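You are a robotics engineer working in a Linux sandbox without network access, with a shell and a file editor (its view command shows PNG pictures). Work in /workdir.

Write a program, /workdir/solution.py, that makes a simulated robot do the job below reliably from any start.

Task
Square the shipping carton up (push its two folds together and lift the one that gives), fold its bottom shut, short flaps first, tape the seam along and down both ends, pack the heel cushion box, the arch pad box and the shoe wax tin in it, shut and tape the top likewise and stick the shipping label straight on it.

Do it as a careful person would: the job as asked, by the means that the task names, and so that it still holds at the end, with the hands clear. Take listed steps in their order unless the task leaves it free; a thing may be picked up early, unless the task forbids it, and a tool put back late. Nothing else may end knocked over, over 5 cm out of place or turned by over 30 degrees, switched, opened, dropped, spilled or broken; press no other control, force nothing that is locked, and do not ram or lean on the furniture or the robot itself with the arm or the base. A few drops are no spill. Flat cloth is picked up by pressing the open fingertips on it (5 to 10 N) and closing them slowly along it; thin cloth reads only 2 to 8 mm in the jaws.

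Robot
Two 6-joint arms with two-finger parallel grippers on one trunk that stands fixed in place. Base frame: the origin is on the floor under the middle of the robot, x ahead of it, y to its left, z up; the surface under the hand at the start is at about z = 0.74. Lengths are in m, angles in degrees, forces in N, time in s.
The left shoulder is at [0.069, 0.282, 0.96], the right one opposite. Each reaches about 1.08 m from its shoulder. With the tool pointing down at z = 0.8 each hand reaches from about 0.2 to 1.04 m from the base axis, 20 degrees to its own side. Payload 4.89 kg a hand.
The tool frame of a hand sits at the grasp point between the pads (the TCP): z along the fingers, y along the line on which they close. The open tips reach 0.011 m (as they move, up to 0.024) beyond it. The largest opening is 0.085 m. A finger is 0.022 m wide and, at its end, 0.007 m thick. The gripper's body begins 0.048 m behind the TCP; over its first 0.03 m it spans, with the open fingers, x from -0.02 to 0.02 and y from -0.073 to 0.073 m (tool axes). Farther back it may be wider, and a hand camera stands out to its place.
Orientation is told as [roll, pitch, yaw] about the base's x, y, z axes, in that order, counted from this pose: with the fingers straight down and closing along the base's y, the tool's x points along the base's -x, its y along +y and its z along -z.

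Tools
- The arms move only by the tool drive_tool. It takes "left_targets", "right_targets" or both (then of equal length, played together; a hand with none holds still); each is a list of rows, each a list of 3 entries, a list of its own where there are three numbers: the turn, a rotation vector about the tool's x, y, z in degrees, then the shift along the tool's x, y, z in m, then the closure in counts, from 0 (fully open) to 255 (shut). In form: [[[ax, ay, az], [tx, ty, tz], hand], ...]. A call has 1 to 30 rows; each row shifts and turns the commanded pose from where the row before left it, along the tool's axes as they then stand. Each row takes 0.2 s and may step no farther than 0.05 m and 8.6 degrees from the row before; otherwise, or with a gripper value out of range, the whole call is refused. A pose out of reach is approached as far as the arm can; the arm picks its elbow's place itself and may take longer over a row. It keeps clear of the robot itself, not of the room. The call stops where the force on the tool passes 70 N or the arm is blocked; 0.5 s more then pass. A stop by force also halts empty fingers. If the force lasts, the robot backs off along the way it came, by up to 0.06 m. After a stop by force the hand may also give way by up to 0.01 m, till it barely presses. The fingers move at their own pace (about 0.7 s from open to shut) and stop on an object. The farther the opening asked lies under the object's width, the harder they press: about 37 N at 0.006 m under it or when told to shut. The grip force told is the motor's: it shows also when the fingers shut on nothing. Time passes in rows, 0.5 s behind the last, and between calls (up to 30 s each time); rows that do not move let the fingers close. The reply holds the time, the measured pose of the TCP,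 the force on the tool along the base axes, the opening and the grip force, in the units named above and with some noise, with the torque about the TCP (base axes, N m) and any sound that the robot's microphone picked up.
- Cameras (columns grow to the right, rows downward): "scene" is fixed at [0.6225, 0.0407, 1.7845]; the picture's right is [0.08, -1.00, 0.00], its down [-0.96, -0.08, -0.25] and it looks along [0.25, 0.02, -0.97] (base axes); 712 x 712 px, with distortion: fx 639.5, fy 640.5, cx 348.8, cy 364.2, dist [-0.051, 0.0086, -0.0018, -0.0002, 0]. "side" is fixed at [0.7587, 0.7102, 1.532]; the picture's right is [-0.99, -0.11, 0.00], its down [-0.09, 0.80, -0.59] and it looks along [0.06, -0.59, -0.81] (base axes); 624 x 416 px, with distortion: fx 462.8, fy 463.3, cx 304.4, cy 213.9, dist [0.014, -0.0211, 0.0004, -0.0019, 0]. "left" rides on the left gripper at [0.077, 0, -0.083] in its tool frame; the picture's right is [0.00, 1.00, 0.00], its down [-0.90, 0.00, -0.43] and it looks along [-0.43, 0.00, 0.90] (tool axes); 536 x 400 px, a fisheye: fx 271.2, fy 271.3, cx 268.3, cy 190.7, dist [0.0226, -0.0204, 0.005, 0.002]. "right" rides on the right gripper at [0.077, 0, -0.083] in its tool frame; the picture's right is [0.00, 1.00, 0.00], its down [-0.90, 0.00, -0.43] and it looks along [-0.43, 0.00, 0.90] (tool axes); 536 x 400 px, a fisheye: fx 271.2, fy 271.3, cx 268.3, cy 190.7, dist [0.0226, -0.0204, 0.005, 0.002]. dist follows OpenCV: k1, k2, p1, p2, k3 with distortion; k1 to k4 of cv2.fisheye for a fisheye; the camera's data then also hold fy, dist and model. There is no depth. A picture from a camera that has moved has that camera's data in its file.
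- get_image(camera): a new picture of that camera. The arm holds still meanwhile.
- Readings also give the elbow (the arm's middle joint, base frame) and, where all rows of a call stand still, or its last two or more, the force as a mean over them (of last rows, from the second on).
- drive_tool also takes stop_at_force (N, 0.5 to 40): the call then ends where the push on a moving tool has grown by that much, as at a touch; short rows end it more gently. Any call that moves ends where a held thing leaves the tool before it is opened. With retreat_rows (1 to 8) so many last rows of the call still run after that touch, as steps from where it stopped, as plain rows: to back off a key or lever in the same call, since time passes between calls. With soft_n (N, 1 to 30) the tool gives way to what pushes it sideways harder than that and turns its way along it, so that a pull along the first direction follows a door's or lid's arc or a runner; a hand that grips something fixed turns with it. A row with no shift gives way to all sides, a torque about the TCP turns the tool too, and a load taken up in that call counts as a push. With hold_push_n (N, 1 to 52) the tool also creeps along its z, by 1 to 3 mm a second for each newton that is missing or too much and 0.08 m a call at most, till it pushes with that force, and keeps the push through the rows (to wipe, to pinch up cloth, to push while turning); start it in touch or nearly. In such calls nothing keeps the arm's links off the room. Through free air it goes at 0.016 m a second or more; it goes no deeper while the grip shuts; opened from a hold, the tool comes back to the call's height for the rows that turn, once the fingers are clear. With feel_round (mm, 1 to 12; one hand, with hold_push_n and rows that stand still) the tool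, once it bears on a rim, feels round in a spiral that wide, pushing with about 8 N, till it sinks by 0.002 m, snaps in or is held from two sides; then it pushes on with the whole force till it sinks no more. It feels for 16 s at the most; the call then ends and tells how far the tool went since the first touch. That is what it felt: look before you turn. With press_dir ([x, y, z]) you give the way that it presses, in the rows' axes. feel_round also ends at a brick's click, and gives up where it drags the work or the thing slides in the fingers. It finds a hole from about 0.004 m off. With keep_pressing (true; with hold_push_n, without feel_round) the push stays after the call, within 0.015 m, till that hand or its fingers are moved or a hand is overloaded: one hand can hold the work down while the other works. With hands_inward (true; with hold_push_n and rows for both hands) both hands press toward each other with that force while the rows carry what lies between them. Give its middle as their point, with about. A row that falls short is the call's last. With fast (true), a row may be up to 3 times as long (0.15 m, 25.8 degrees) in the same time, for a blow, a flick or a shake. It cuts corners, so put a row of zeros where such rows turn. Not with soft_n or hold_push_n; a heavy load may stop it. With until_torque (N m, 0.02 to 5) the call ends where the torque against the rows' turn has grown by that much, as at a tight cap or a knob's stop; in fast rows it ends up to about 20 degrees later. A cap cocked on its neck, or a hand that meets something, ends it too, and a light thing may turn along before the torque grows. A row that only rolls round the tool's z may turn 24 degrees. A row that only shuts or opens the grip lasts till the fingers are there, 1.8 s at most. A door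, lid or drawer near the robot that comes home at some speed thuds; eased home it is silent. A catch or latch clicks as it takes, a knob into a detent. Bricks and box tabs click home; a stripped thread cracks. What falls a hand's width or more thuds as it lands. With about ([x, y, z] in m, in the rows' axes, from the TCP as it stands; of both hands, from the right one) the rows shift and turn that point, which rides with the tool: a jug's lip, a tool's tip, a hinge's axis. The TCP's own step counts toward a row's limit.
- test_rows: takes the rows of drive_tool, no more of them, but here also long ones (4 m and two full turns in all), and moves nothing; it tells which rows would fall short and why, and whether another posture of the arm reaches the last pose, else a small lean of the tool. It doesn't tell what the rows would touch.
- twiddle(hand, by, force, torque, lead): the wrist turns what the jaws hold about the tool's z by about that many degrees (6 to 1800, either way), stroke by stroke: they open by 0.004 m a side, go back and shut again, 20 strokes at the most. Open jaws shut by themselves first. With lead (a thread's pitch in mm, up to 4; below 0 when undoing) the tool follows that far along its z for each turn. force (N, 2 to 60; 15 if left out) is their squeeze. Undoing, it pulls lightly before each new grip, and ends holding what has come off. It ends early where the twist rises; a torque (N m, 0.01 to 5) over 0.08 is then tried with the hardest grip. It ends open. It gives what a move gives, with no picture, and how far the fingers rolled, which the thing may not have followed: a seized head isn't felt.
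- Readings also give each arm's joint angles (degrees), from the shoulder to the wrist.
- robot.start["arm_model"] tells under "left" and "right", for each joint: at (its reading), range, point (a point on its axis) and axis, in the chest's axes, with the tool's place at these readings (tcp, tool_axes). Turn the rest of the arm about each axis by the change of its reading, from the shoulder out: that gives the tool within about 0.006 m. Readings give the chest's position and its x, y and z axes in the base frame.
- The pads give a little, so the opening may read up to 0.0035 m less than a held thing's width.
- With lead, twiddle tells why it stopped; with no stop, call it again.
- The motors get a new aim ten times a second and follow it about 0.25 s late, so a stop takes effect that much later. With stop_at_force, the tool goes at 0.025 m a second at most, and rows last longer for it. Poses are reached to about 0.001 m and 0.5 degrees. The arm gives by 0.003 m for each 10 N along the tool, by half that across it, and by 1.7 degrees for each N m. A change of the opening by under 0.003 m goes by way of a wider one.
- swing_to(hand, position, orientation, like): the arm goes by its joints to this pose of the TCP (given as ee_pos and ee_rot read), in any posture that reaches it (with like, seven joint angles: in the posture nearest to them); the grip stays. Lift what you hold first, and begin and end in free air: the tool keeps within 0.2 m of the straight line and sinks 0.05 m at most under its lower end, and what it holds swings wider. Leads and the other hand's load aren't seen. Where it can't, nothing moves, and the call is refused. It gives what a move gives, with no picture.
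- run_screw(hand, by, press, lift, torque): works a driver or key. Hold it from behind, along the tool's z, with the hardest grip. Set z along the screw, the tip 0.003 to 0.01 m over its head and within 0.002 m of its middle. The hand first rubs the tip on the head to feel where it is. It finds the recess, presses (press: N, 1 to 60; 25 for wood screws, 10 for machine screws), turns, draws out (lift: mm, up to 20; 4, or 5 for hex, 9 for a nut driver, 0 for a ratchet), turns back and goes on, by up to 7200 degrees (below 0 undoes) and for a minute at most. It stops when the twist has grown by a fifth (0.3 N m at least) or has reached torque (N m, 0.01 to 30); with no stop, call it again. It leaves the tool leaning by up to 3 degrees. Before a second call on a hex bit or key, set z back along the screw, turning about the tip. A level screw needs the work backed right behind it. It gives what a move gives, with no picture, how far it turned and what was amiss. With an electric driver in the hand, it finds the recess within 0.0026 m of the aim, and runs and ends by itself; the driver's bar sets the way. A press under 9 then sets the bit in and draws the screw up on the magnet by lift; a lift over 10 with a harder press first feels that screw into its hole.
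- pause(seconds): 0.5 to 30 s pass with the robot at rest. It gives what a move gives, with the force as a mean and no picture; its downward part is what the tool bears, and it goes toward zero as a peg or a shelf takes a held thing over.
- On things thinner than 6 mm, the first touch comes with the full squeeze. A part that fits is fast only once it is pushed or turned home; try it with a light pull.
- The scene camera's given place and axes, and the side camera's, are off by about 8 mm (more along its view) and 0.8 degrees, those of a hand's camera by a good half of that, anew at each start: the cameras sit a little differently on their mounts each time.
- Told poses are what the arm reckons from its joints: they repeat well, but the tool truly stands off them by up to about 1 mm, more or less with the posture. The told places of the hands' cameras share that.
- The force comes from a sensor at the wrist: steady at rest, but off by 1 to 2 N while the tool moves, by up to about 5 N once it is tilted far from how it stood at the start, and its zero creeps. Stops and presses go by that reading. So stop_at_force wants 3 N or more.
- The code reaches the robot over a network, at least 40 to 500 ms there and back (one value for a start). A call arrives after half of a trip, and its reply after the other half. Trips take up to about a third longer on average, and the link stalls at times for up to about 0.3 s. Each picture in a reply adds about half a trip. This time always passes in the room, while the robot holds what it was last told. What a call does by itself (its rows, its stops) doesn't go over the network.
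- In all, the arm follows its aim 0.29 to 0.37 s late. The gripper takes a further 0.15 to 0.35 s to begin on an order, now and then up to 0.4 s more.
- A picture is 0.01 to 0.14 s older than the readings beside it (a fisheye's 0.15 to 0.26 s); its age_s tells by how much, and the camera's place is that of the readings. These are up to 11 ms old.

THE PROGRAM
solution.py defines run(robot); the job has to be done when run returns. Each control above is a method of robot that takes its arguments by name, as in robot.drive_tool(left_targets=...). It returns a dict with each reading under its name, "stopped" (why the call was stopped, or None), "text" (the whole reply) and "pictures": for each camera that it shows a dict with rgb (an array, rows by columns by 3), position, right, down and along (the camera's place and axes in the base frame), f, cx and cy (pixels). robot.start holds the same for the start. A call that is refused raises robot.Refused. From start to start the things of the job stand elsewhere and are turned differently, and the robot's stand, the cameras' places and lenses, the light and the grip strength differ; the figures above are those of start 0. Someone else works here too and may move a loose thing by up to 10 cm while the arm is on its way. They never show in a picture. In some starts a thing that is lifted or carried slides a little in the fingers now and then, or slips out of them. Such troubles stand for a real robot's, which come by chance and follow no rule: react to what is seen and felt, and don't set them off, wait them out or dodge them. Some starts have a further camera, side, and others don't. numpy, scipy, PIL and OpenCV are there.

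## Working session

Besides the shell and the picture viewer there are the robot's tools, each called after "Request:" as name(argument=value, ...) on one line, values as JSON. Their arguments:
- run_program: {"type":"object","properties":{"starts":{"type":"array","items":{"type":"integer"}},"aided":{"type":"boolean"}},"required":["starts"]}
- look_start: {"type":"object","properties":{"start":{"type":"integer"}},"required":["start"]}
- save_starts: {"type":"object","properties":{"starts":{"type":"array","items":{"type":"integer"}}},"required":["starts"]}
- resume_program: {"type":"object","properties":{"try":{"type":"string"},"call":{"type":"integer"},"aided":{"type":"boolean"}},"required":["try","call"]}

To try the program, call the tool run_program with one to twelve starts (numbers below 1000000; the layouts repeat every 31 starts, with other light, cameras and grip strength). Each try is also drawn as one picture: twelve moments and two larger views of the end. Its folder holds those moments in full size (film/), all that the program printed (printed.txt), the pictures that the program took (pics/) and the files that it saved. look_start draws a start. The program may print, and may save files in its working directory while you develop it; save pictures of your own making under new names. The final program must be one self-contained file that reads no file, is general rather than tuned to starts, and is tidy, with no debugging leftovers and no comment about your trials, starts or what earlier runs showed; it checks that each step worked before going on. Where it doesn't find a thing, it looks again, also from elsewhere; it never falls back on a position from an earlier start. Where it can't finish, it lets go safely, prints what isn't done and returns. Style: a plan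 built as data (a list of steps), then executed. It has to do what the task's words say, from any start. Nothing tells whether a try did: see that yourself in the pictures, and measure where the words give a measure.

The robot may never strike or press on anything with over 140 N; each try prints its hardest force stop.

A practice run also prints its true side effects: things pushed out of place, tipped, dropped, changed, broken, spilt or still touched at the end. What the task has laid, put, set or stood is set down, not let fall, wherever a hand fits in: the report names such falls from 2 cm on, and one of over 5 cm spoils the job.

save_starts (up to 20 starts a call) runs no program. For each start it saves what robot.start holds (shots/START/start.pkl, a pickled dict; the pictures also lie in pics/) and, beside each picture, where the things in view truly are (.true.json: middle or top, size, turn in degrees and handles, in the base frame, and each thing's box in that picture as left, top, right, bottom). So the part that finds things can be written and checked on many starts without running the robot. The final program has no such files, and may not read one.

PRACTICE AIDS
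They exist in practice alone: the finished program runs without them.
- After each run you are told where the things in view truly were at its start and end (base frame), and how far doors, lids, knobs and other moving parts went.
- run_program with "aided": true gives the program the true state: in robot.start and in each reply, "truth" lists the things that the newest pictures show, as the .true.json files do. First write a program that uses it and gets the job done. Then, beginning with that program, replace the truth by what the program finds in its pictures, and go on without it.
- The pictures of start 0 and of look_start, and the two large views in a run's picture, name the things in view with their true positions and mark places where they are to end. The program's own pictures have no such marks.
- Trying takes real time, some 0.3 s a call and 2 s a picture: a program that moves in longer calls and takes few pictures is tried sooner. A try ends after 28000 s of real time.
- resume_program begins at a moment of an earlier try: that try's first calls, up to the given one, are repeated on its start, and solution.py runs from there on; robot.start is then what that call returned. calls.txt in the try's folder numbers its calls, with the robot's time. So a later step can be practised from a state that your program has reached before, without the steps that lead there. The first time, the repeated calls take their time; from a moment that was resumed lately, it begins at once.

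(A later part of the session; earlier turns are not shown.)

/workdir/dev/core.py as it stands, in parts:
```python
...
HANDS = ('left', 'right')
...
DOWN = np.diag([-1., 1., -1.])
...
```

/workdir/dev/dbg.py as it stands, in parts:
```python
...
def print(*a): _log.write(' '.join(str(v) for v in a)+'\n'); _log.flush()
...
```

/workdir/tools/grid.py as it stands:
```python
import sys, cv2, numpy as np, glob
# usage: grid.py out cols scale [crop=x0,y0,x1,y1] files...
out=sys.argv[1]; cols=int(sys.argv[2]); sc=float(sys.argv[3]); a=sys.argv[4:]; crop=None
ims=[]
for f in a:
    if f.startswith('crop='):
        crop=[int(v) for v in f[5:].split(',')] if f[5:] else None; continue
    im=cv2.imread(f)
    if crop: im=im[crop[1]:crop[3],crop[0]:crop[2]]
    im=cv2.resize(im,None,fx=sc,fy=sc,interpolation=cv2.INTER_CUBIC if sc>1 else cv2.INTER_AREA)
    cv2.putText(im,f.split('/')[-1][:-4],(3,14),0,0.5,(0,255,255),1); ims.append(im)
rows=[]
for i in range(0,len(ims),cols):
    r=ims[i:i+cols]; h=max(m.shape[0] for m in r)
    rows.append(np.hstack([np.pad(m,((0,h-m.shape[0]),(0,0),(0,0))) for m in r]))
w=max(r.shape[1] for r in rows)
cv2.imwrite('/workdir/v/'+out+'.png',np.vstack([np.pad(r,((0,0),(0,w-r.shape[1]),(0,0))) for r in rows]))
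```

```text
truly, parts that move: shipping carton back bottom flap turns from 90 (shut) to 0 (open) degrees: 0 at the start, 0 to 0 on the way, 0 at the end; shipping carton right bottom flap turns from 90 (shut) to 0 (open) degrees: -0 at the start, -0 to -0 on the way, -0 at the end; shipping carton left bottom flap turns from 90 (shut) to 0 (open) degrees: 0 at the start, 0 to 0 on the way, 0 at the end; shipping carton left wall turns from 90 (shut) to 0 (open) degrees: 2 at the start, 2 to 2 on the way, 2 at the end; shipping carton front bottom flap turns from 90 (shut) to 0 (open) degrees: 0 at the start, 0 to 0 on the way, 0 at the end; shipping carton left top flap turns from 90 (shut) to 0 (open) degrees: 0 at the start, 0 to 0 on the way, 0 at the end; shipping carton back wall turns from 90 (shut) to 0 (open) degrees: 178 at the start, 178 to 178 on the way, 178 at the end; shipping carton right wall turns from 90 (shut) to 0 (open) degrees: 2 at the start, 2 to 2 on the way, 2 at the end

start 9: the program ran to its end; ended at 11 s after 13 calls; force stops 0; side effects: none; picture: runs/027_start9/film.png
truly, at the start (base frame, m): shipping carton middle [0.754, -0.005, 0.742], turned -96.0 degrees; heel cushion box middle [0.743, 0.345, 0.767], turned -134.0 degrees; shipping carton inside top [0.71, 0.0, 0.833], turned -96.0 degrees; arch pad box middle [0.8, 0.289, 0.764], turned -134.0 degrees; shoe wax tin middle [0.857, 0.234, 0.761], turned -134.0 degrees; shipping label middle [0.704, -0.373, 0.815], turned -110.0 degrees; label feeder middle [0.717, -0.378, 0.777], turned -110.0 degrees; shipping carton back bottom flap middle [0.639, -0.173, 0.752], turned to 0.0 degrees (shut 90.0, open 0.0); shipping carton right bottom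 flap middle [0.641, -0.194, 0.745], turned to -0.0 degrees (shut 90.0, open 0.0); shipping carton back wall middle [0.735, -0.184, 0.752], turned to 178.0 degrees (shut 90.0, open 0.0); shipping carton right wall middle [0.733, -0.204, 0.745], turned to 2.0 degrees (shut 90.0, open 0.0); order board middle [0.799, 0.29, 0.744], turned -134.0 degrees; shipping carton right top flap middle [0.825, -0.213, 0.745], turned to -0.0 degrees (shut 90.0, open 0.0); shipping carton back top flap middle [0.831, -0.194, 0.752], turned to 0.0 degrees (shut 90.0, open 0.0); red tape gun middle [0.885, -0.444, 0.769], turned 87.0 degrees; shipping carton front bottom flap middle [0.658, 0.006, 0.742], turned to 0.0 degrees (shut 90.0, open 0.0)
truly, at the end (base frame, m): heel cushion box middle [0.743, 0.345, 0.767], turned -134.0 degrees; shipping carton inside top [0.71, 0.0, 0.833], turned -96.0 degrees; arch pad box middle [0.8, 0.289, 0.764], turned -134.0 degrees; shoe wax tin middle [0.857, 0.234, 0.761], turned -134.0 degrees; shipping label middle [0.704, -0.373, 0.815], turned -110.0 degrees; shipping carton back wall middle [0.735, -0.184, 0.752], turned to 178.0 degrees (shut 90.0, open 0.0); shipping carton right wall middle [0.733, -0.204, 0.745], turned to 2.0 degrees (shut 90.0, open 0.0); shipping carton back bottom flap middle [0.639, -0.173, 0.752], turned to 0.0 degrees (shut 90.0, open 0.0); label feeder middle [0.717, -0.378, 0.777], turned -110.0 degrees; shipping carton left bottom flap middle [0.664, 0.025, 0.749], turned to 0.0 degrees (shut 90.0, open 0.0); shipping carton right bottom flap middle [0.641, -0.194, 0.745], turned to -0.0 degrees (shut 90.0, open 0.0); shipping carton front bottom flap middle [0.658, 0.006, 0.742], turned to 0.0 degrees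 (shut 90.0, open 0.0); shipping carton back top flap middle [0.831, -0.194, 0.752], turned to 0.0 degrees (shut 90.0, open 0.0); shipping carton right top flap middle [0.825, -0.213, 0.745], turned to -0.0 degrees (shut 90.0, open 0.0); shipping carton left wall middle [0.756, 0.015, 0.749], turned to 2.0 degrees (shut 90.0, open 0.0); red tape gun middle [0.885, -0.444, 0.769], turned 87.0 degrees
truly, parts that move: shipping carton back bottom flap turns from 90 (shut) to 0 (open) degrees: 0 at the start, 0 to 0 on the way, 0 at the end; shipping carton right bottom flap turns from 90 (shut) to 0 (open) degrees: -0 at the start, -0 to -0 on the way, -0 at the end; shipping carton back wall turns from 90 (shut) to 0 (open) degrees: 178 at the start, 178 to 178 on the way, 178 at the end; shipping carton right wall turns from 90 (shut) to 0 (open) degrees: 2 at the start, 2 to 2 on the way, 2 at the end; shipping carton right top flap turns from 90 (shut) to 0 (open) degrees: -0 at the start, -0 to -0 on the way, -0 at the end; shipping carton back top flap turns from 90 (shut) to 0 (open) degrees: 0 at the start, 0 to 0 on the way, 0 at the end; shipping carton front bottom flap turns from 90 (shut) to 0 (open) degrees: 0 at the start, 0 to 0 on the way, 0 at the end; shipping carton left bottom flap turns from 90 (shut) to 0 (open) degrees: 0 at the start, 0 to 0 on the way, 0 at the end

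start 13: the program ran to its end; ended at 14 s after 13 calls; force stops 0; side effects: none; picture: runs/027_start13/film.png
truly, at the start (base frame, m): shipping carton middle [0.83, 0.001, 0.742], turned -89.0 degrees; heel cushion box middle [0.897, 0.321, 0.767], turned 122.0 degrees; shipping carton inside top [0.785, 0.0, 0.833], turned -89.0 degrees; arch pad box middle [0.829, 0.278, 0.764], turned 122.0 degrees; shoe wax tin middle [0.762, 0.236, 0.761], turned 122.0 degrees; shipping label middle [0.688, -0.384, 0.815], turned -71.0 degrees; order board middle [0.831, 0.279, 0.744], turned 122.0 degrees; shipping carton back bottom flap middle [0.738, -0.181, 0.752], turned to 0.0 degrees (shut 90.0, open 0.0); label feeder middle [0.701, -0.379, 0.777], turned -71.0 degrees; shipping carton left bottom flap middle [0.737, 0.019, 0.749], turned to 0.0 degrees (shut 90.0, open 0.0); shipping carton left wall middle [0.829, 0.021, 0.749], turned to 2.0 degrees (shut 90.0, open 0.0); shipping carton front bottom flap middle [0.734, -0.001, 0.742], turned to 0.0 degrees (shut 90.0, open 0.0); shipping carton back wall middle [0.834, -0.179, 0.752], turned to 178.0 degrees (shut 90.0, open 0.0); shipping carton right wall middle [0.835, -0.199, 0.745], turned to 2.0 degrees (shut 90.0, open 0.0); shipping carton left top flap middle [0.922, 0.024, 0.749], turned to 0.0 degrees (shut 90.0, open 0.0); shipping carton front top flap middle [0.926, 0.004, 0.742], turned to 0.0 degrees (shut 90.0, open 0.0)
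truly, at the end (base frame, m): heel cushion box middle [0.897, 0.321, 0.767], turned 122.0 degrees; shipping carton inside top [0.785, 0.0, 0.833], turned -89.0 degrees; arch pad box middle [0.829, 0.278, 0.764], turned 122.0 degrees; shoe wax tin middle [0.762, 0.236, 0.761], turned 122.0 degrees; shipping label middle [0.688, -0.384, 0.815], turned -71.0 degrees; shipping carton back wall middle [0.834, -0.179, 0.752], turned to 178.0 degrees (shut 90.0, open 0.0); shipping carton back bottom flap middle [0.738, -0.181, 0.752], turned to 0.0 degrees (shut 90.0, open 0.0); shipping carton right wall middle [0.835, -0.199, 0.745], turned to 2.0 degrees (shut 90.0, open 0.0); shipping carton left bottom flap middle [0.737, 0.019, 0.749], turned to 0.0 degrees (shut 90.0, open 0.0); shipping carton right bottom flap middle [0.742, -0.201, 0.745], turned to -0.0 degrees (shut 90.0, open 0.0); shipping carton front bottom flap middle [0.734, -0.001, 0.742], turned to 0.0 degrees (shut 90.0, open 0.0); label feeder middle [0.701, -0.379, 0.777], turned -71.0 degrees; shipping carton back top flap middle [0.93, -0.176, 0.752], turned to 0.0 degrees (shut 90.0, open 0.0); shipping carton right top flap middle [0.927, -0.197, 0.745], turned to -0.0 degrees (shut 90.0, open 0.0); shipping carton left wall middle [0.829, 0.021, 0.749], turned to 2.0 degrees (shut 90.0, open 0.0); red tape gun middle [0.889, -0.466, 0.769], turned 94.0 degrees
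truly, parts that move: shipping carton back bottom flap turns from 90 (shut) to 0 (open) degrees: 0 at the start, 0 to 0 on the way, 0 at the end; shipping carton left bottom flap turns from 90 (shut) to 0 (open) degrees: 0 at the start, 0 to 0 on the way, 0 at the end; shipping carton left wall turns from 90 (shut) to 0 (open) degrees: 2 at the start, 2 to 2 on the way, 2 at the end; shipping carton front bottom flap turns from 90 (shut) to 0 (open) degrees: 0 at the start, 0 to 0 on the way, 0 at the end; shipping carton back wall turns from 90 (shut) to 0 (open) degrees: 178 at the start, 178 to 178 on the way, 178 at the end; shipping carton right wall turns from 90 (shut) to 0 (open) degrees: 2 at the start, 2 to 2 on the way, 2 at the end; shipping carton left top flap turns from 90 (shut) to 0 (open) degrees: 0 at the start, 0 to 0 on the way, 0 at the end; shipping carton front top flap turns from 90 (shut) to 0 (open) degrees: 0 at the start, 0 to 0 on the way, 0 at the end

start 16: the program ran to its end; ended at 11 s after 13 calls; force stops 0; side effects: none; picture: runs/027_start16/film.png
truly, at the start (base frame, m): shipping carton middle [0.753, -0.009, 0.742], turned -63.0 degrees; heel cushion box middle [0.836, 0.24, 0.767], turned -36.0 degrees; shipping carton inside top [0.713, -0.029, 0.833], turned -63.0 degrees; arch pad box middle [0.883, 0.305, 0.764], turned -36.0 degrees; shoe wax tin middle [0.93, 0.368, 0.761], turned -36.0 degrees; shipping label middle [0.678, -0.394, 0.815], turned -74.0 degrees; order board middle [0.882, 0.303, 0.744], turned -36.0 degrees; label feeder middle [0.692, -0.39, 0.777], turned -74.0 degrees; shipping carton back bottom flap middle [0.748, -0.213, 0.752], turned to 0.0 degrees (shut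 90.0, open 0.0); shipping carton front bottom flap middle [0.667, -0.053, 0.742], turned to 0.0 degrees (shut 90.0, open 0.0); shipping carton left bottom flap middle [0.661, -0.033, 0.749], turned to 0.0 degrees (shut 90.0, open 0.0); shipping carton right bottom flap middle [0.76, -0.229, 0.745], turned to -0.0 degrees (shut 90.0, open 0.0)
truly, at the end (base frame, m): heel cushion box middle [0.836, 0.24, 0.767], turned -36.0 degrees; shipping carton inside top [0.713, -0.029, 0.833], turned -63.0 degrees; arch pad box middle [0.883, 0.305, 0.764], turned -36.0 degrees; shoe wax tin middle [0.93, 0.368, 0.761], turned -36.0 degrees; shipping label middle [0.678, -0.394, 0.815], turned -74.0 degrees; shipping carton back bottom flap middle [0.748, -0.213, 0.752], turned to 0.0 degrees (shut 90.0, open 0.0); shipping carton left bottom flap middle [0.661, -0.033, 0.749], turned to 0.0 degrees (shut 90.0, open 0.0); shipping carton right bottom flap middle [0.76, -0.229, 0.745], turned to -0.0 degrees (shut 90.0, open 0.0); shipping carton front bottom flap middle [0.667, -0.053, 0.742], turned to 0.0 degrees (shut 90.0, open 0.0); shipping carton back wall middle [0.834, -0.17, 0.752], turned to 178.0 degrees (shut 90.0, open 0.0); shipping carton left wall middle [0.743, 0.009, 0.749], turned to 2.0 degrees (shut 90.0, open 0.0); label feeder middle [0.692, -0.39, 0.777], turned -74.0 degrees; red tape gun middle [0.871, -0.423, 0.769], turned 85.0 degrees; shipping carton back top flap middle [0.92, -0.126, 0.752], turned to 0.0 degrees (shut 90.0, open 0.0); shipping carton left top flap middle [0.826, 0.051, 0.749], turned to 0.0 degrees (shut 90.0, open 0.0); shipping carton front top flap middle [0.839, 0.034, 0.742], turned to 0.0 degrees (shut 90.0, open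 0.0)
truly, parts that move: shipping carton back bottom flap turns from 90 (shut) to 0 (open) degrees: 0 at the start, 0 to 0 on the way, 0 at the end; shipping carton front bottom flap turns from 90 (shut) to 0 (open) degrees: 0 at the start, 0 to 0 on the way, 0 at the end; shipping carton left bottom flap turns from 90 (shut) to 0 (open) degrees: 0 at the start, 0 to 0 on the way, 0 at the end; shipping carton right bottom flap turns from 90 (shut) to 0 (open) degrees: -0 at the start, -0 to -0 on the way, -0 at the end; shipping carton back wall turns from 90 (shut) to 0 (open) degrees: 178 at the start, 178 to 178 on the way, 178 at the end; shipping carton left wall turns from 90 (shut) to 0 (open) degrees: 2 at the start, 2 to 2 on the way, 2 at the end; shipping carton left top flap turns from 90 (shut) to 0 (open) degrees: 0 at the start, 0 to 0 on the way, 0 at the end; shipping carton front top flap turns from 90 (shut) to 0 (open) degrees: 0 at the start, 0 to 0 on the way, 0 at the end

start 17: the program ran to its end; ended at 14 s after 13 calls; force stops 0; side effects: none; picture: runs/027_start17/film.png
truly, at the start (base frame, m): shipping carton middle [0.794, 0.037, 0.742], turned -91.0 degrees; heel cushion box middle [0.742, 0.417, 0.767], turned -154.0 degrees; shipping carton inside top [0.749, 0.038, 0.833], turned -91.0 degrees; arch pad box middle [0.778, 0.346, 0.764], turned -154.0 degrees; shoe wax tin middle [0.813, 0.275, 0.761], turned -154.0 degrees; shipping label middle [0.726, -0.356, 0.815], turned -87.0 degrees; shipping carton back bottom flap middle [0.695, -0.141, 0.752], turned to 0.0 degrees (shut 90.0, open 0.0); shipping carton back wall middle [0.791, -0.143, 0.752], turned to 178.0 degrees (shut 90.0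, open 0.0); label feeder middle [0.74, -0.355, 0.777], turned -87.0 degrees; shipping carton front bottom flap middle [0.697, 0.038, 0.742], turned to 0.0 degrees (shut 90.0, open 0.0); shipping carton left bottom flap middle [0.702, 0.059, 0.749], turned to 0.0 degrees (shut 90.0, open 0.0); shipping carton back top flap middle [0.887, -0.144, 0.752], turned to 0.0 degrees (shut 90.0, open 0.0); shipping carton left wall middle [0.794, 0.057, 0.749], turned to 2.0 degrees (shut 90.0, open 0.0); order board middle [0.777, 0.347, 0.744], turned -154.0 degrees; shipping carton front top flap middle [0.89, 0.036, 0.742], turned to 0.0 degrees (shut 90.0, open 0.0); shipping carton left top flap middle [0.886, 0.056, 0.749], turned to 0.0 degrees (shut 90.0, open 0.0)
truly, at the end (base frame, m): shipping carton middle [0.794, 0.037, 0.742], turned -91.0 degrees; heel cushion box middle [0.742, 0.417, 0.767], turned -154.0 degrees; shipping carton inside top [0.749, 0.038, 0.833], turned -91.0 degrees; arch pad box middle [0.778, 0.346, 0.764], turned -154.0 degrees; shoe wax tin middle [0.813, 0.275, 0.761], turned -154.0 degrees; shipping label middle [0.726, -0.356, 0.815], turned -87.0 degrees; shipping carton back wall middle [0.791, -0.143, 0.752], turned to 178.0 degrees (shut 90.0, open 0.0); shipping carton back bottom flap middle [0.695, -0.141, 0.752], turned to 0.0 degrees (shut 90.0, open 0.0); shipping carton left bottom flap middle [0.702, 0.059, 0.749], turned to 0.0 degrees (shut 90.0, open 0.0); shipping carton right bottom flap middle [0.698, -0.162, 0.745], turned to -0.0 degrees (shut 90.0, open 0.0); shipping carton front bottom flap middle [0.697, 0.038, 0.742], turned to 0.0 degrees (shut 90.0, open 0.0); label feeder middle [0.74, -0.355, 0.777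], turned -87.0 degrees; shipping carton back top flap middle [0.887, -0.144, 0.752], turned to 0.0 degrees (shut 90.0, open 0.0); shipping carton left wall middle [0.794, 0.057, 0.749], turned to 2.0 degrees (shut 90.0, open 0.0); red tape gun middle [0.916, -0.392, 0.769], turned 91.0 degrees; shipping carton left top flap middle [0.886, 0.056, 0.749], turned to 0.0 degrees (shut 90.0, open 0.0)
truly, parts that move: shipping carton back bottom flap turns from 90 (shut) to 0 (open) degrees: 0 at the start, 0 to 0 on the way, 0 at the end; shipping carton back wall turns from 90 (shut) to 0 (open) degrees: 178 at the start, 178 to 178 on the way, 178 at the end; shipping carton front bottom flap turns from 90 (shut) to 0 (open) degrees: 0 at the start, 0 to 0 on the way, 0 at the end; shipping carton left bottom flap turns from 90 (shut) to 0 (open) degrees: 0 at the start, 0 to 0 on the way, 0 at the end; shipping carton back top flap turns from 90 (shut) to 0 (open) degrees: 0 at the start, 0 to 0 on the way, 0 at the end; shipping carton left wall turns from 90 (shut) to 0 (open) degrees: 2 at the start, 2 to 2 on the way, 2 at the end; shipping carton front top flap turns from 90 (shut) to 0 (open) degrees: 0 at the start, 0 to 0 on the way, 0 at the end; shipping carton left top flap turns from 90 (shut) to 0 (open) degrees: 0 at the start, 0 to 0 on the way, 0 at the end

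start 22: the program ran to its end; ended at 14 s after 13 calls; force stops 0; side effects: none; picture: runs/027_start22/film.png
truly, at the start (base frame, m): heel cushion box middle [0.84, 0.464, 0.767], turned 63.0 degrees; shipping carton inside top [0.798, 0.159, 0.833], turned -117.0 degrees; arch pad box middle [0.768, 0.5, 0.764], turned 63.0 degrees; shoe wax tin middle [0.698, 0.536, 0.761], turned 63.0 degrees; shipping label middle [0.689, -0.253, 0.815], turned -112.0 degrees; order board middle [0.77, 0.499, 0.744], turned 63.0 degrees; shipping carton right bottom flap middle [0.666, 0.001, 0.745], turned to -0.0 degrees (shut 90.0, open 0.0); shipping carton back bottom flap middle [0.672, 0.021, 0.752], turned to 0.0 degrees (shut 90.0, open 0.0); label feeder middle [0.702, -0.258, 0.777], turned -112.0 degrees; shipping carton right wall middle [0.749, -0.04, 0.745], turned to 2.0 degrees (shut 90.0, open 0.0); shipping carton back wall middle [0.758, -0.022, 0.752], turned to 178.0 degrees (shut 90.0, open 0.0); shipping carton left bottom flap middle [0.765, 0.198, 0.749], turned to 0.0 degrees (shut 90.0, open 0.0); shipping carton front bottom flap middle [0.752, 0.182, 0.742], turned to 0.0 degrees (shut 90.0, open 0.0); shipping carton right top flap middle [0.832, -0.082, 0.745], turned to -0.0 degrees (shut 90.0, open 0.0); shipping carton back top flap middle [0.844, -0.065, 0.752], turned to 0.0 degrees (shut 90.0, open 0.0)
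truly, at the end (base frame, m): heel cushion box middle [0.84, 0.464, 0.767], turned 63.0 degrees; shipping carton inside top [0.798, 0.159, 0.833], turned -117.0 degrees; arch pad box middle [0.768, 0.5, 0.764], turned 63.0 degrees; shoe wax tin middle [0.698, 0.536, 0.761], turned 63.0 degrees; shipping label middle [0.689, -0.253, 0.815], turned -112.0 degrees; shipping carton back bottom flap middle [0.672, 0.021, 0.752], turned to 0.0 degrees (shut 90.0, open 0.0); label feeder middle [0.702, -0.258, 0.777], turned -112.0 degrees; shipping carton right bottom flap middle [0.666, 0.001, 0.745], turned to -0.0 degrees (shut 90.0, open 0.0); shipping carton back top flap middle [0.844, -0.065, 0.752], turned to 0.0 degrees (shut 90.0, open 0.0); shipping carton back wall middle [0.758, -0.022, 0.752], turned to 178.0 degrees (shut 90.0, open 0.0); shipping carton right top flap middle [0.832, -0.082, 0.745], turned to -0.0 degrees (shut 90.0, open 0.0); shipping carton right wall middle [0.749, -0.04, 0.745], turned to 2.0 degrees (shut 90.0, open 0.0); shipping carton front bottom flap middle [0.752, 0.182, 0.742], turned to 0.0 degrees (shut 90.0, open 0.0); shipping carton left bottom flap middle [0.765, 0.198, 0.749], turned to 0.0 degrees (shut 90.0, open 0.0); red tape gun middle [0.898, -0.303, 0.769], turned 93.0 degrees; shipping carton left wall middle [0.847, 0.157, 0.749], turned to 2.0 degrees (shut 90.0, open 0.0)
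truly, parts that move: shipping carton right bottom flap turns from 90 (shut) to 0 (open) degrees: -0 at the start, -0 to -0 on the way, -0 at the end; shipping carton back bottom flap turns from 90 (shut) to 0 (open) degrees: 0 at the start, 0 to 0 on the way, 0 at the end; shipping carton right wall turns from 90 (shut) to 0 (open) degrees: 2 at the start, 2 to 2 on the way, 2 at the end; shipping carton back wall turns from 90 (shut) to 0 (open) degrees: 178 at the start, 178 to 178 on the way, 178 at the end; shipping carton left bottom flap turns from 90 (shut) to 0 (open) degrees: 0 at the start, 0 to 0 on the way, 0 at the end; shipping carton front bottom flap turns from 90 (shut) to 0 (open) degrees: 0 at the start, 0 to 0 on the way, 0 at the end; shipping carton right top flap turns from 90 (shut) to 0 (open) degrees: -0 at the start, -0 to -0 on the way, -0 at the end; shipping carton back top flap turns from 90 (shut) to 0 (open) degrees: 0 at the start, 0 to 0 on the way, 0 at the end

start 23: the program ran to its end; ended at 12 s after 13 calls; force stops 0; side effects: none; picture: runs/027_start23/film.png
truly, at the start (base frame, m): shipping carton middle [0.757, 0.178, 0.742], turned -97.0 degrees; heel cushion box middle [0.695, 0.466, 0.767], turned -76.0 degrees; shipping carton inside top [0.713, 0.183, 0.833], turned -97.0 degrees; arch pad box middle [0.772, 0.485, 0.764], turned -76.0 degrees; shoe wax tin middle [0.849, 0.503, 0.761], turned -76.0 degrees; shipping label middle [0.722, -0.26, 0.815], turned -87.0 degrees; order board middle [0.771, 0.484, 0.744], turned -76.0 degrees; shipping carton back bottom flap middle [0.641, 0.01, 0.752], turned to 0.0 degrees (shut 90.0, open 0.0); shipping carton back wall middle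 [0.736, -0.001, 0.752], turned to 178.0 degrees (shut 90.0, open 0.0); shipping carton right wall middle [0.734, -0.021, 0.745], turned to 2.0 degrees (shut 90.0, open 0.0); label feeder middle [0.736, -0.259, 0.777], turned -87.0 degrees; shipping carton back top flap middle [0.832, -0.012, 0.752], turned to 0.0 degrees (shut 90.0, open 0.0); shipping carton left bottom flap middle [0.668, 0.209, 0.749], turned to 0.0 degrees (shut 90.0, open 0.0)
truly, at the end (base frame, m): heel cushion box middle [0.695, 0.466, 0.767], turned -76.0 degrees; shipping carton inside top [0.713, 0.183, 0.833], turned -97.0 degrees; arch pad box middle [0.772, 0.485, 0.764], turned -76.0 degrees; shoe wax tin middle [0.849, 0.503, 0.761], turned -76.0 degrees; shipping label middle [0.722, -0.26, 0.815], turned -87.0 degrees; shipping carton back wall middle [0.736, -0.001, 0.752], turned to 178.0 degrees (shut 90.0, open 0.0); shipping carton right wall middle [0.734, -0.021, 0.745], turned to 2.0 degrees (shut 90.0, open 0.0); shipping carton back bottom flap middle [0.641, 0.01, 0.752], turned to 0.0 degrees (shut 90.0, open 0.0); shipping carton left bottom flap middle [0.668, 0.209, 0.749], turned to 0.0 degrees (shut 90.0, open 0.0); shipping carton right bottom flap middle [0.642, -0.01, 0.745], turned to -0.0 degrees (shut 90.0, open 0.0); shipping carton front bottom flap middle [0.662, 0.189, 0.742], turned to 0.0 degrees (shut 90.0, open 0.0); shipping carton back top flap middle [0.832, -0.012, 0.752], turned to 0.0 degrees (shut 90.0, open 0.0); shipping carton right top flap middle [0.826, -0.032, 0.745], turned to -0.0 degrees (shut 90.0, open 0.0); shipping carton left wall middle [0.76, 0.198, 0.749], turned to 2.0 degrees (shut 90.0, open 0.0); label feeder middle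 [0.736, -0.259, 0.777], turned -87.0 degrees; shipping carton left top flap middle [0.851, 0.187, 0.749], turned to 0.0 degrees (shut 90.0, open 0.0)
truly, parts that move: shipping carton back bottom flap turns from 90 (shut) to 0 (open) degrees: 0 at the start, 0 to 0 on the way, 0 at the end; shipping carton back wall turns from 90 (shut) to 0 (open) degrees: 178 at the start, 178 to 178 on the way, 178 at the end; shipping carton right wall turns from 90 (shut) to 0 (open) degrees: 2 at the start, 2 to 2 on the way, 2 at the end; shipping carton back top flap turns from 90 (shut) to 0 (open) degrees: 0 at the start, 0 to 0 on the way, 0 at the end; shipping carton left bottom flap turns from 90 (shut) to 0 (open) degrees: 0 at the start, 0 to 0 on the way, 0 at the end; shipping carton front bottom flap turns from 90 (shut) to 0 (open) degrees: 0 at the start, 0 to 0 on the way, 0 at the end; shipping carton left wall turns from 90 (shut) to 0 (open) degrees: 2 at the start, 2 to 2 on the way, 2 at the end; shipping carton right bottom flap turns from 90 (shut) to 0 (open) degrees: -0 at the start, -0 to -0 on the way, -0 at the end

start 26: the program ran to its end; ended at 13 s after 13 calls; force stops 0; side effects: none; picture: runs/027_start26/film.png
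truly, at the start (base frame, m): shipping carton middle [0.813, 0.072, 0.742], turned -67.0 degrees; heel cushion box middle [0.661, 0.417, 0.767], turned -109.0 degrees; shipping carton inside top [0.772, 0.054, 0.833], turned -67.0 degrees; arch pad box middle [0.737, 0.391, 0.764], turned -109.0 degrees; shoe wax tin middle [0.812, 0.365, 0.761], turned -109.0 degrees; shipping label middle [0.69, -0.285, 0.815], turned -110.0 degrees; order board middle [0.735, 0.392, 0.744], turned -109.0 degrees; label feeder middle [0.703, -0.29, 0.777], turned -110.0 degrees; shipping carton back bottom flap middle [0.795, -0.131, 0.752], turned to 0.0 degrees (shut 90.0, open 0.0); shipping carton left bottom flap middle [0.72, 0.054, 0.749], turned to 0.0 degrees (shut 90.0, open 0.0); shipping carton left wall middle [0.805, 0.09, 0.749], turned to 2.0 degrees (shut 90.0, open 0.0); shipping carton front bottom flap middle [0.724, 0.034, 0.742], turned to 0.0 degrees (shut 90.0, open 0.0); shipping carton left top flap middle [0.889, 0.127, 0.749], turned to 0.0 degrees (shut 90.0, open 0.0); shipping carton back wall middle [0.884, -0.093, 0.752], turned to 178.0 degrees (shut 90.0, open 0.0); shipping carton front top flap middle [0.901, 0.11, 0.742], turned to 0.0 degrees (shut 90.0, open 0.0)
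truly, at the end (base frame, m): shipping carton middle [0.813, 0.072, 0.742], turned -67.0 degrees; heel cushion box middle [0.661, 0.417, 0.767], turned -109.0 degrees; shipping carton inside top [0.772, 0.054, 0.833], turned -67.0 degrees; arch pad box middle [0.737, 0.391, 0.764], turned -109.0 degrees; shoe wax tin middle [0.812, 0.365, 0.761], turned -109.0 degrees; shipping label middle [0.69, -0.285, 0.815], turned -110.0 degrees; shipping carton back bottom flap middle [0.795, -0.131, 0.752], turned to 0.0 degrees (shut 90.0, open 0.0); shipping carton left bottom flap middle [0.72, 0.054, 0.749], turned to 0.0 degrees (shut 90.0, open 0.0); shipping carton front bottom flap middle [0.724, 0.034, 0.742], turned to 0.0 degrees (shut 90.0, open 0.0); shipping carton back wall middle [0.884, -0.093, 0.752], turned to 178.0 degrees (shut 90.0, open 0.0); shipping carton left wall middle [0.805, 0.09, 0.749], turned to 2.0 degrees (shut 90.0, open 0.0); label feeder middle [0.703, -0.29, 0.777], turned -110.0 degrees; shipping carton back top flap middle [0.972, -0.055, 0.752], turned to 0.0 degrees (shut 90.0, open 0.0); shipping carton left top flap middle [0.889, 0.127, 0.749], turned to 0.0 degrees (shut 90.0, open 0.0); red tape gun middle [0.91, -0.371, 0.769], turned 86.0 degrees; shipping carton front top flap middle [0.901, 0.11, 0.742], turned to 0.0 degrees (shut 90.0, open 0.0)
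truly, parts that move: shipping carton back bottom flap turns from 90 (shut) to 0 (open) degrees: 0 at the start, 0 to 0 on the way, 0 at the end; shipping carton left bottom flap turns from 90 (shut) to 0 (open) degrees: 0 at the start, 0 to 0 on the way, 0 at the end; shipping carton left wall turns from 90 (shut) to 0 (open) degrees: 2 at the start, 2 to 2 on the way, 2 at the end; shipping carton front bottom flap turns from 90 (shut) to 0 (open) degrees: 0 at the start, 0 to 0 on the way, 0 at the end; shipping carton left top flap turns from 90 (shut) to 0 (open) degrees: 0 at the start, 0 to 0 on the way, 0 at the end; shipping carton back wall turns from 90 (shut) to 0 (open) degrees: 178 at the start, 178 to 178 on the way, 178 at the end; shipping carton front top flap turns from 90 (shut) to 0 (open) degrees: 0 at the start, 0 to 0 on the way, 0 at the end; shipping carton back top flap turns from 90 (shut) to 0 (open) degrees: 0 at the start, 0 to 0 on the way, 0 at the end

start 28: the program ran to its end; ended at 13 s after 13 calls; force stops 0; side effects: none; picture: runs/027_start28/film.png
truly, at the start (base frame, m): heel cushion box middle [0.7, 0.561, 0.767], turned -154.0 degrees; shipping carton inside top [0.776, 0.211, 0.833], turned -92.0 degrees; arch pad box middle [0.736, 0.489, 0.764], turned -154.0 degrees; shoe wax tin middle [0.77, 0.419, 0.761], turned -154.0 degrees; shipping label middle [0.677, -0.138, 0.815], turned -100.0 degrees; order board middle [0.735, 0.491, 0.744], turned -154.0 degrees; label feeder middle [0.69, -0.141, 0.777], turned -100.0 degrees; shipping carton back bottom flap middle [0.719, 0.032, 0.752], turned to 0.0 degrees (shut 90.0, open 0.0); shipping carton left bottom flap middle [0.729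, 0.232, 0.749], turned to 0.0 degrees (shut 90.0, open 0.0); shipping carton front bottom flap middle [0.725, 0.212, 0.742], turned to 0.0 degrees (shut 90.0, open 0.0); shipping carton back wall middle [0.815, 0.029, 0.752], turned to 178.0 degrees (shut 90.0, open 0.0); shipping carton left wall middle [0.821, 0.229, 0.749], turned to 2.0 degrees (shut 90.0, open 0.0)
truly, at the end (base frame, m): heel cushion box middle [0.7, 0.561, 0.767], turned -154.0 degrees; shipping carton inside top [0.776, 0.211, 0.833], turned -92.0 degrees; arch pad box middle [0.736, 0.489, 0.764], turned -154.0 degrees; shoe wax tin middle [0.77, 0.419, 0.761], turned -154.0 degrees; shipping label middle [0.677, -0.138, 0.815], turned -100.0 degrees; label feeder middle [0.69, -0.141, 0.777], turned -100.0 degrees; shipping carton back bottom flap middle [0.719, 0.032, 0.752], turned to 0.0 degrees (shut 90.0, open 0.0); red tape gun middle [0.898, -0.266, 0.769], turned 95.0 degrees; shipping carton back wall middle [0.815, 0.029, 0.752], turned to 178.0 degrees (shut 90.0, open 0.0); shipping carton right wall middle [0.815, 0.009, 0.745], turned to 2.0 degrees (shut 90.0, open 0.0); shipping carton front bottom flap middle [0.725, 0.212, 0.742], turned to 0.0 degrees (shut 90.0, open 0.0); shipping carton left bottom flap middle [0.729, 0.232, 0.749], turned to 0.0 degrees (shut 90.0, open 0.0); shipping carton right top flap middle [0.907, 0.007, 0.745], turned to -0.0 degrees (shut 90.0, open 0.0); shipping carton back top flap middle [0.912, 0.027, 0.752], turned to 0.0 degrees (shut 90.0, open 0.0); shipping carton left wall middle [0.821, 0.229, 0.749], turned to 2.0 degrees (shut 90.0, open 0.0); shipping carton front top flap middle [0.917, 0.206, 0.742], turned to 0.0 degrees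 (shut 90.0, open 0.0)
truly, parts that move: shipping carton back bottom flap turns from 90 (shut) to 0 (open) degrees: 0 at the start, 0 to 0 on the way, 0 at the end; shipping carton left bottom flap turns from 90 (shut) to 0 (open) degrees: 0 at the start, 0 to 0 on the way, 0 at the end; shipping carton front bottom flap turns from 90 (shut) to 0 (open) degrees: 0 at the start, 0 to 0 on the way, 0 at the end; shipping carton back wall turns from 90 (shut) to 0 (open) degrees: 178 at the start, 178 to 178 on the way, 178 at the end; shipping carton left wall turns from 90 (shut) to 0 (open) degrees: 2 at the start, 2 to 2 on the way, 2 at the end; shipping carton left top flap turns from 90 (shut) to 0 (open) degrees: 0 at the start, 0 to 0 on the way, 0 at the end; shipping carton front top flap turns from 90 (shut) to 0 (open) degrees: 0 at the start, 0 to 0 on the way, 0 at the end; shipping carton back top flap turns from 90 (shut) to 0 (open) degrees: 0 at the start, 0 to 0 on the way, 0 at the end

start 29: the program ran to its end; ended at 15 s after 13 calls; force stops 0; side effects: none; picture: runs/027_start29/film.png
truly, at the start (base frame, m): heel cushion box middle [0.867, 0.302, 0.767], turned 59.0 degrees; shipping carton inside top [0.835, 0.027, 0.833], turned -130.0 degrees; arch pad box middle [0.798, 0.343, 0.764], turned 59.0 degrees; shoe wax tin middle [0.73, 0.384, 0.761], turned 59.0 degrees; shipping label middle [0.69, -0.342, 0.815], turned -124.0 degrees; shipping carton right bottom flap middle [0.669, -0.095, 0.745], turned to -0.0 degrees (shut 90.0, open 0.0); shipping carton back bottom flap middle [0.679, -0.077, 0.752], turned to 0.0 degrees (shut 90.0, open 0.0); order board middle [0.8, 0.342, 0.744], turned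 59.0 degrees; shipping carton right wall middle [0.74, -0.155, 0.745], turned to 2.0 degrees (shut 90.0, open 0.0); shipping carton back wall middle [0.753, -0.139, 0.752], turned to 178.0 degrees (shut 90.0, open 0.0); label feeder middle [0.702, -0.35, 0.777], turned -124.0 degrees; shipping carton left bottom flap middle [0.811, 0.073, 0.749], turned to 0.0 degrees (shut 90.0, open 0.0); shipping carton front bottom flap middle [0.795, 0.06, 0.742], turned to 0.0 degrees (shut 90.0, open 0.0); shipping carton right top flap middle [0.81, -0.214, 0.745], turned to -0.0 degrees (shut 90.0, open 0.0); shipping carton back top flap middle [0.826, -0.202, 0.752], turned to 0.0 degrees (shut 90.0, open 0.0); shipping carton left wall middle [0.882, 0.013, 0.749], turned to 2.0 degrees (shut 90.0, open 0.0)
truly, at the end (base frame, m): heel cushion box middle [0.867, 0.302, 0.767], turned 59.0 degrees; shipping carton inside top [0.835, 0.027, 0.833], turned -130.0 degrees; arch pad box middle [0.798, 0.343, 0.764], turned 59.0 degrees; shoe wax tin middle [0.73, 0.384, 0.761], turned 59.0 degrees; shipping label middle [0.69, -0.342, 0.815], turned -124.0 degrees; shipping carton back wall middle [0.753, -0.139, 0.752], turned to 178.0 degrees (shut 90.0, open 0.0); shipping carton right wall middle [0.74, -0.155, 0.745], turned to 2.0 degrees (shut 90.0, open 0.0); shipping carton back bottom flap middle [0.679, -0.077, 0.752], turned to 0.0 degrees (shut 90.0, open 0.0); shipping carton back top flap middle [0.826, -0.202, 0.752], turned to 0.0 degrees (shut 90.0, open 0.0); shipping carton right bottom flap middle [0.669, -0.095, 0.745], turned to -0.0 degrees (shut 90.0, open 0.0); shipping carton right top flap middle [0.81, -0.214, 0.745], turned to -0.0 degrees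 (shut 90.0, open 0.0); shipping carton front bottom flap middle [0.795, 0.06, 0.742], turned to 0.0 degrees (shut 90.0, open 0.0); shipping carton left bottom flap middle [0.811, 0.073, 0.749], turned to 0.0 degrees (shut 90.0, open 0.0); shipping carton left wall middle [0.882, 0.013, 0.749], turned to 2.0 degrees (shut 90.0, open 0.0); label feeder middle [0.702, -0.35, 0.777], turned -124.0 degrees; shipping carton front top flap middle [0.942, -0.064, 0.742], turned to 0.0 degrees (shut 90.0, open 0.0)
truly, parts that move: shipping carton right bottom flap turns from 90 (shut) to 0 (open) degrees: -0 at the start, -0 to -0 on the way, -0 at the end; shipping carton back bottom flap turns from 90 (shut) to 0 (open) degrees: 0 at the start, 0 to 0 on the way, 0 at the end; shipping carton right wall turns from 90 (shut) to 0 (open) degrees: 2 at the start, 2 to 2 on the way, 2 at the end; shipping carton back wall turns from 90 (shut) to 0 (open) degrees: 178 at the start, 178 to 178 on the way, 178 at the end; shipping carton left bottom flap turns from 90 (shut) to 0 (open) degrees: 0 at the start, 0 to 0 on the way, 0 at the end; shipping carton front bottom flap turns from 90 (shut) to 0 (open) degrees: 0 at the start, 0 to 0 on the way, 0 at the end; shipping carton right top flap turns from 90 (shut) to 0 (open) degrees: -0 at the start, -0 to -0 on the way, -0 at the end; shipping carton back top flap turns from 90 (shut) to 0 (open) degrees: 0 at the start, 0 to 0 on the way, 0 at the end
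```

```bash
cd /workdir; ls -la --time-style=full-iso runs/027_*/views.pkl | awk '{print $7,$9}'; python3 tools/grid.py a 3 1.0 $(ls runs/027_start3/pics/*.png | grep -v /000_ | grep -v scene) $(ls runs/027_start23/pics/*.png | grep -v /000_ | grep -v scene | head -3)
```

```text
20:11:21.454140408 runs/027_start0/views.pkl
20:12:41.066737579 runs/027_start13/views.pkl
20:11:14.502733928 runs/027_start16/views.pkl
20:12:01.108274861 runs/027_start17/views.pkl
20:11:59.675597226 runs/027_start22/views.pkl
20:12:01.581769059 runs/027_start23/views.pkl
20:12:36.698757727 runs/027_start26/views.pkl
20:11:18.094734080 runs/027_start28/views.pkl
20:12:40.616413789 runs/027_start29/views.pkl
20:11:17.966734074 runs/027_start3/views.pkl
20:11:59.210735814 runs/027_start8/views.pkl
20:12:36.596388794 runs/027_start9/views.pkl
```

View /workdir/v/a.png

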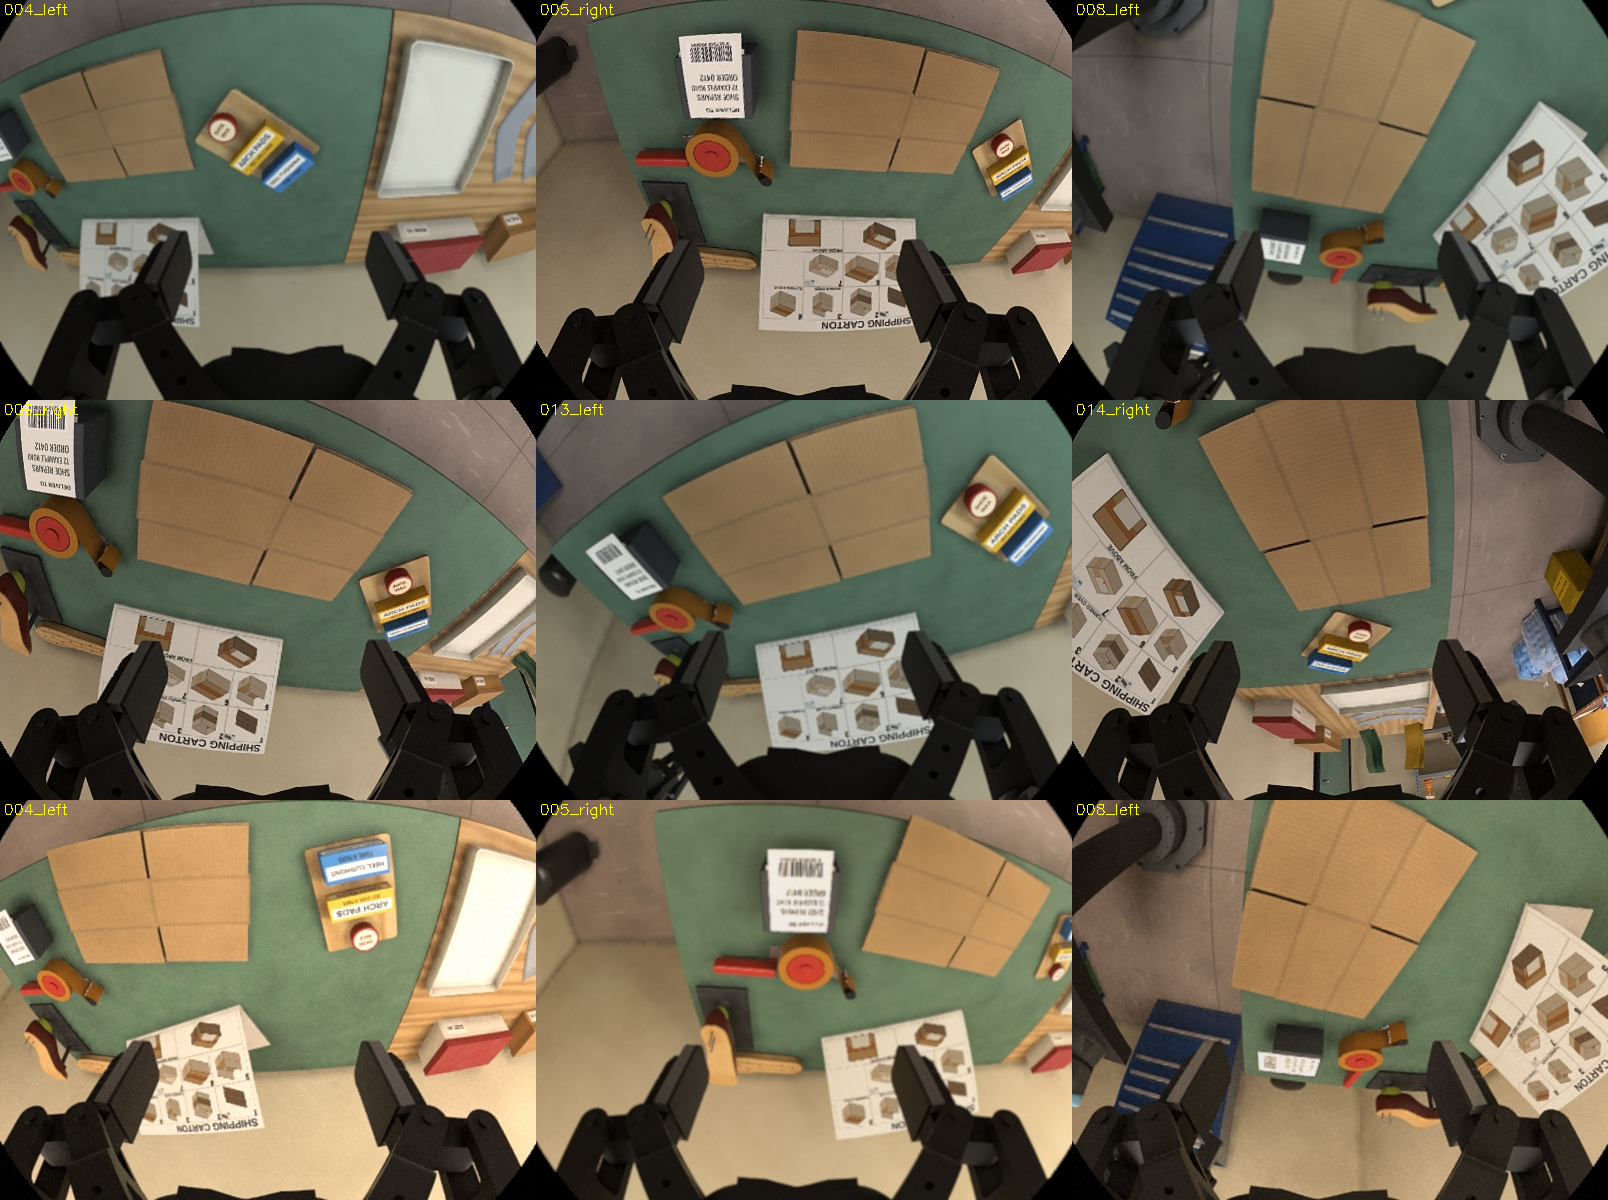

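```bash
cd /workdir; python3 - <<'E'
import pickle,numpy as np
exec(open('dev/core.py').read())
np.set_printoptions(precision=3,suppress=True,linewidth=200)
for s in range(0,31,2):
    st=pickle.load(open(f'shots/{s}/start.pkl','rb')); o=[]
    for h in HANDS:
        R=Rotation.from_euler('xyz',st[h+'_ee_rot'],degrees=True).as_matrix()@DOWN; p=st['pictures'][h]
        o+=[R.T@(p['position']-st[h+'_ee_pos']),R.T@p['along'],p['f'],p['rgb'].shape[:2]]
    p=st['pictures']['scene']
    print(s,*o,'|',p['position'],p['f'],p['rgb'].shape[:2],'side' in st['pictures'])
E
python3 -c "
import json;print(json.load(open('/workdir/runs/027_start3/pics/004_left.json')))"; python3 - <<'E'
import pickle
V=pickle.load(open('/workdir/runs/027_start3/views.pkl','rb'))
print({k:v for k,v in V[1][1].items() if k!='rgb'}); print(V[1][4]['text'][:900]); print(V[1][3].get('red tape gun'))
E
```

```text
0 [ 0.076 -0.    -0.082] [-0.431 -0.001  0.902] 271.2 (400, 536) [ 0.078 -0.    -0.083] [-0.431 -0.     0.902] 271.2 (400, 536) | [0.623 0.041 1.784] 639.5 (712, 712) True
2 [ 0.077 -0.    -0.082] [-0.429  0.     0.903] 271.2 (400, 536) [ 0.078 -0.    -0.084] [-0.43   0.001  0.903] 271.2 (400, 536) | [0.604 0.002 1.795] 619.1 (712, 712) True
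4 [ 0.077  0.    -0.082] [-0.433  0.001  0.902] 271.2 (400, 536) [ 0.076  0.    -0.084] [-0.432  0.001  0.902] 271.2 (400, 536) | [ 0.472 -0.089  1.776] 707.9 (712, 712) True
6 [ 0.077  0.    -0.082] [-0.432 -0.001  0.902] 271.2 (400, 536) [ 0.076  0.    -0.084] [-0.431  0.001  0.902] 271.2 (400, 536) | [ 0.572 -0.294  1.751] 687.7 (712, 712) True
8 [ 0.077 -0.    -0.082] [-0.43   0.002  0.903] 271.2 (400, 536) [ 0.078  0.    -0.083] [-0.43   0.002  0.903] 271.2 (400, 536) | [ 0.589 -0.157  1.795] 730.6 (712, 712) True
10 [ 0.077 -0.    -0.082] [-0.433 -0.001  0.902] 271.2 (400, 536) [ 0.077 -0.001 -0.083] [-0.432 -0.001  0.902] 271.2 (400, 536) | [0.625 0.306 1.762] 626.9 (712, 712) True
12 [ 0.077  0.    -0.082] [-0.43   0.     0.903] 271.2 (400, 536) [ 0.076  0.    -0.083] [-0.431 -0.001  0.902] 271.2 (400, 536) | [ 0.646 -0.103  1.803] 713.3 (712, 712) True
14 [ 0.077  0.    -0.082] [-0.431  0.002  0.902] 271.2 (400, 536) [ 0.076  0.    -0.084] [-0.431  0.002  0.902] 271.2 (400, 536) | [0.56  0.202 2.123] 864.6 (712, 712) True
16 [ 0.077  0.    -0.082] [-0.428 -0.002  0.903] 271.2 (400, 536) [ 0.076  0.001 -0.084] [-0.428 -0.002  0.904] 271.2 (400, 536) | [ 0.66  -0.332  1.772] 672.2 (712, 712) True
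18 [ 0.077  0.    -0.082] [-0.429 -0.002  0.903] 271.2 (400, 536) [ 0.077  0.001 -0.083] [-0.43  -0.001  0.903] 271.2 (400, 536) | [0.509 0.099 1.752] 701.2 (712, 712) True
20 [ 0.076  0.    -0.082] [-0.431  0.001  0.902] 271.2 (400, 536) [ 0.077 -0.001 -0.084] [-0.432  0.001  0.902] 271.2 (400, 536) | [ 0.625 -0.241  1.784] 693.8 (712, 712) True
22 [ 0.077  0.    -0.082] [-0.431 -0.001  0.902] 271.2 (400, 536) [ 0.076 -0.001 -0.084] [-0.43  -0.     0.903] 271.2 (400, 536) | [0.463 0.181 1.786] 648.0 (712, 712) True
24 [ 0.077 -0.    -0.082] [-0.431  0.001  0.903] 271.2 (400, 536) [ 0.078  0.    -0.083] [-0.431  0.001  0.902] 271.2 (400, 536) | [0.455 0.346 1.937] 764.6 (712, 712) True
26 [ 0.076 -0.    -0.082] [-0.43  -0.     0.903] 271.2 (400, 536) [ 0.078  0.    -0.083] [-0.43  -0.001  0.903] 271.2 (400, 536) | [0.893 0.124 1.838] 630.5 (712, 712) True
28 [ 0.077  0.    -0.082] [-0.43   0.001  0.903] 271.2 (400, 536) [ 0.077 -0.001 -0.083] [-0.431  0.001  0.902] 271.2 (400, 536) | [ 0.531 -0.05   1.754] 620.9 (712, 712) True
30 [ 0.077 -0.    -0.082] [-0.429  0.     0.903] 271.2 (400, 536) [ 0.078 -0.    -0.084] [-0.429  0.001  0.903] 271.2 (400, 536) | [ 0.58  -0.254  1.736] 710.4 (712, 712) True
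{'position': [0.5504, 0.3303, 1.1989], 'right': [0.0758, 0.9971, -0.0001], 'down': [0.7044, -0.0535, 0.7078], 'along': [0.7058, -0.0536, -0.7064], 'f': 271.2, 'cx': 268.3, 'cy': 190.7, 'fy': 271.3, 'dist': [0.0226, -0.0204, 0.005, 0.002], 'model': 'fisheye', 'age_s': 0.204}
{'position': array([0.5504, 0.3303, 1.1989]), 'right': array([ 7.580e-02,  9.971e-01, -1.000e-04]), 'down': array([ 0.7044, -0.0535,  0.7078]), 'along': array([ 0.7058, -0.0536, -0.7064]), 'f': 271.2, 'cx': 268.3, 'cy': 190.7, 'fy': 271.3, 'dist': array([ 0.0226, -0.0204,  0.005 ,  0.002 ]), 'model': 'fisheye', 'age_s': 0.204}
t: 4.2
left_ee_pos: [0.6503, 0.3223, 1.1476]
left_ee_rot: [0.0, -19.6, -4.2]
left_contact_force: [0.7, 0.7, 0.4]
left_mean force: [0.73, 0.54, 0.46]
left_ft_torque: [-0.1, 0.15, -0.03]
left_opening: 0.0852
left_grip_force: 0.0
left_joint angles: [-4.8, 2.1, 0.0, 94.1, 115.5, 87.0, -8.5]
left_elbow: [0.076, 0.4141, 1.3849]
right_ee_pos: [0.6497, -0.2626, 1.1473]
right_ee_rot: [-0.1, -19.5, 4.2]
right_contact_force: [0.4, 0.1, -0.4]
right_mean force: [0.48, 0.29, -0.21]
right_ft_torque: [0.0, 0.06, 0.02]
right_opening: 0.0852
right_grip_force: 0.0
right_joint angles: [2.0, 4.1, 0.0, 92.0, 115.6, 89.4, -2.0]
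right_elbow: [0.09, -0.4119, 1.3841]
chest position: [-0.0, 0.0, 0.9601]
chest axes: [[1.0, 0.0, 0.0], [0.0, 1.0, 0.0], [0.0, 0.0, 1.0]]
None
```

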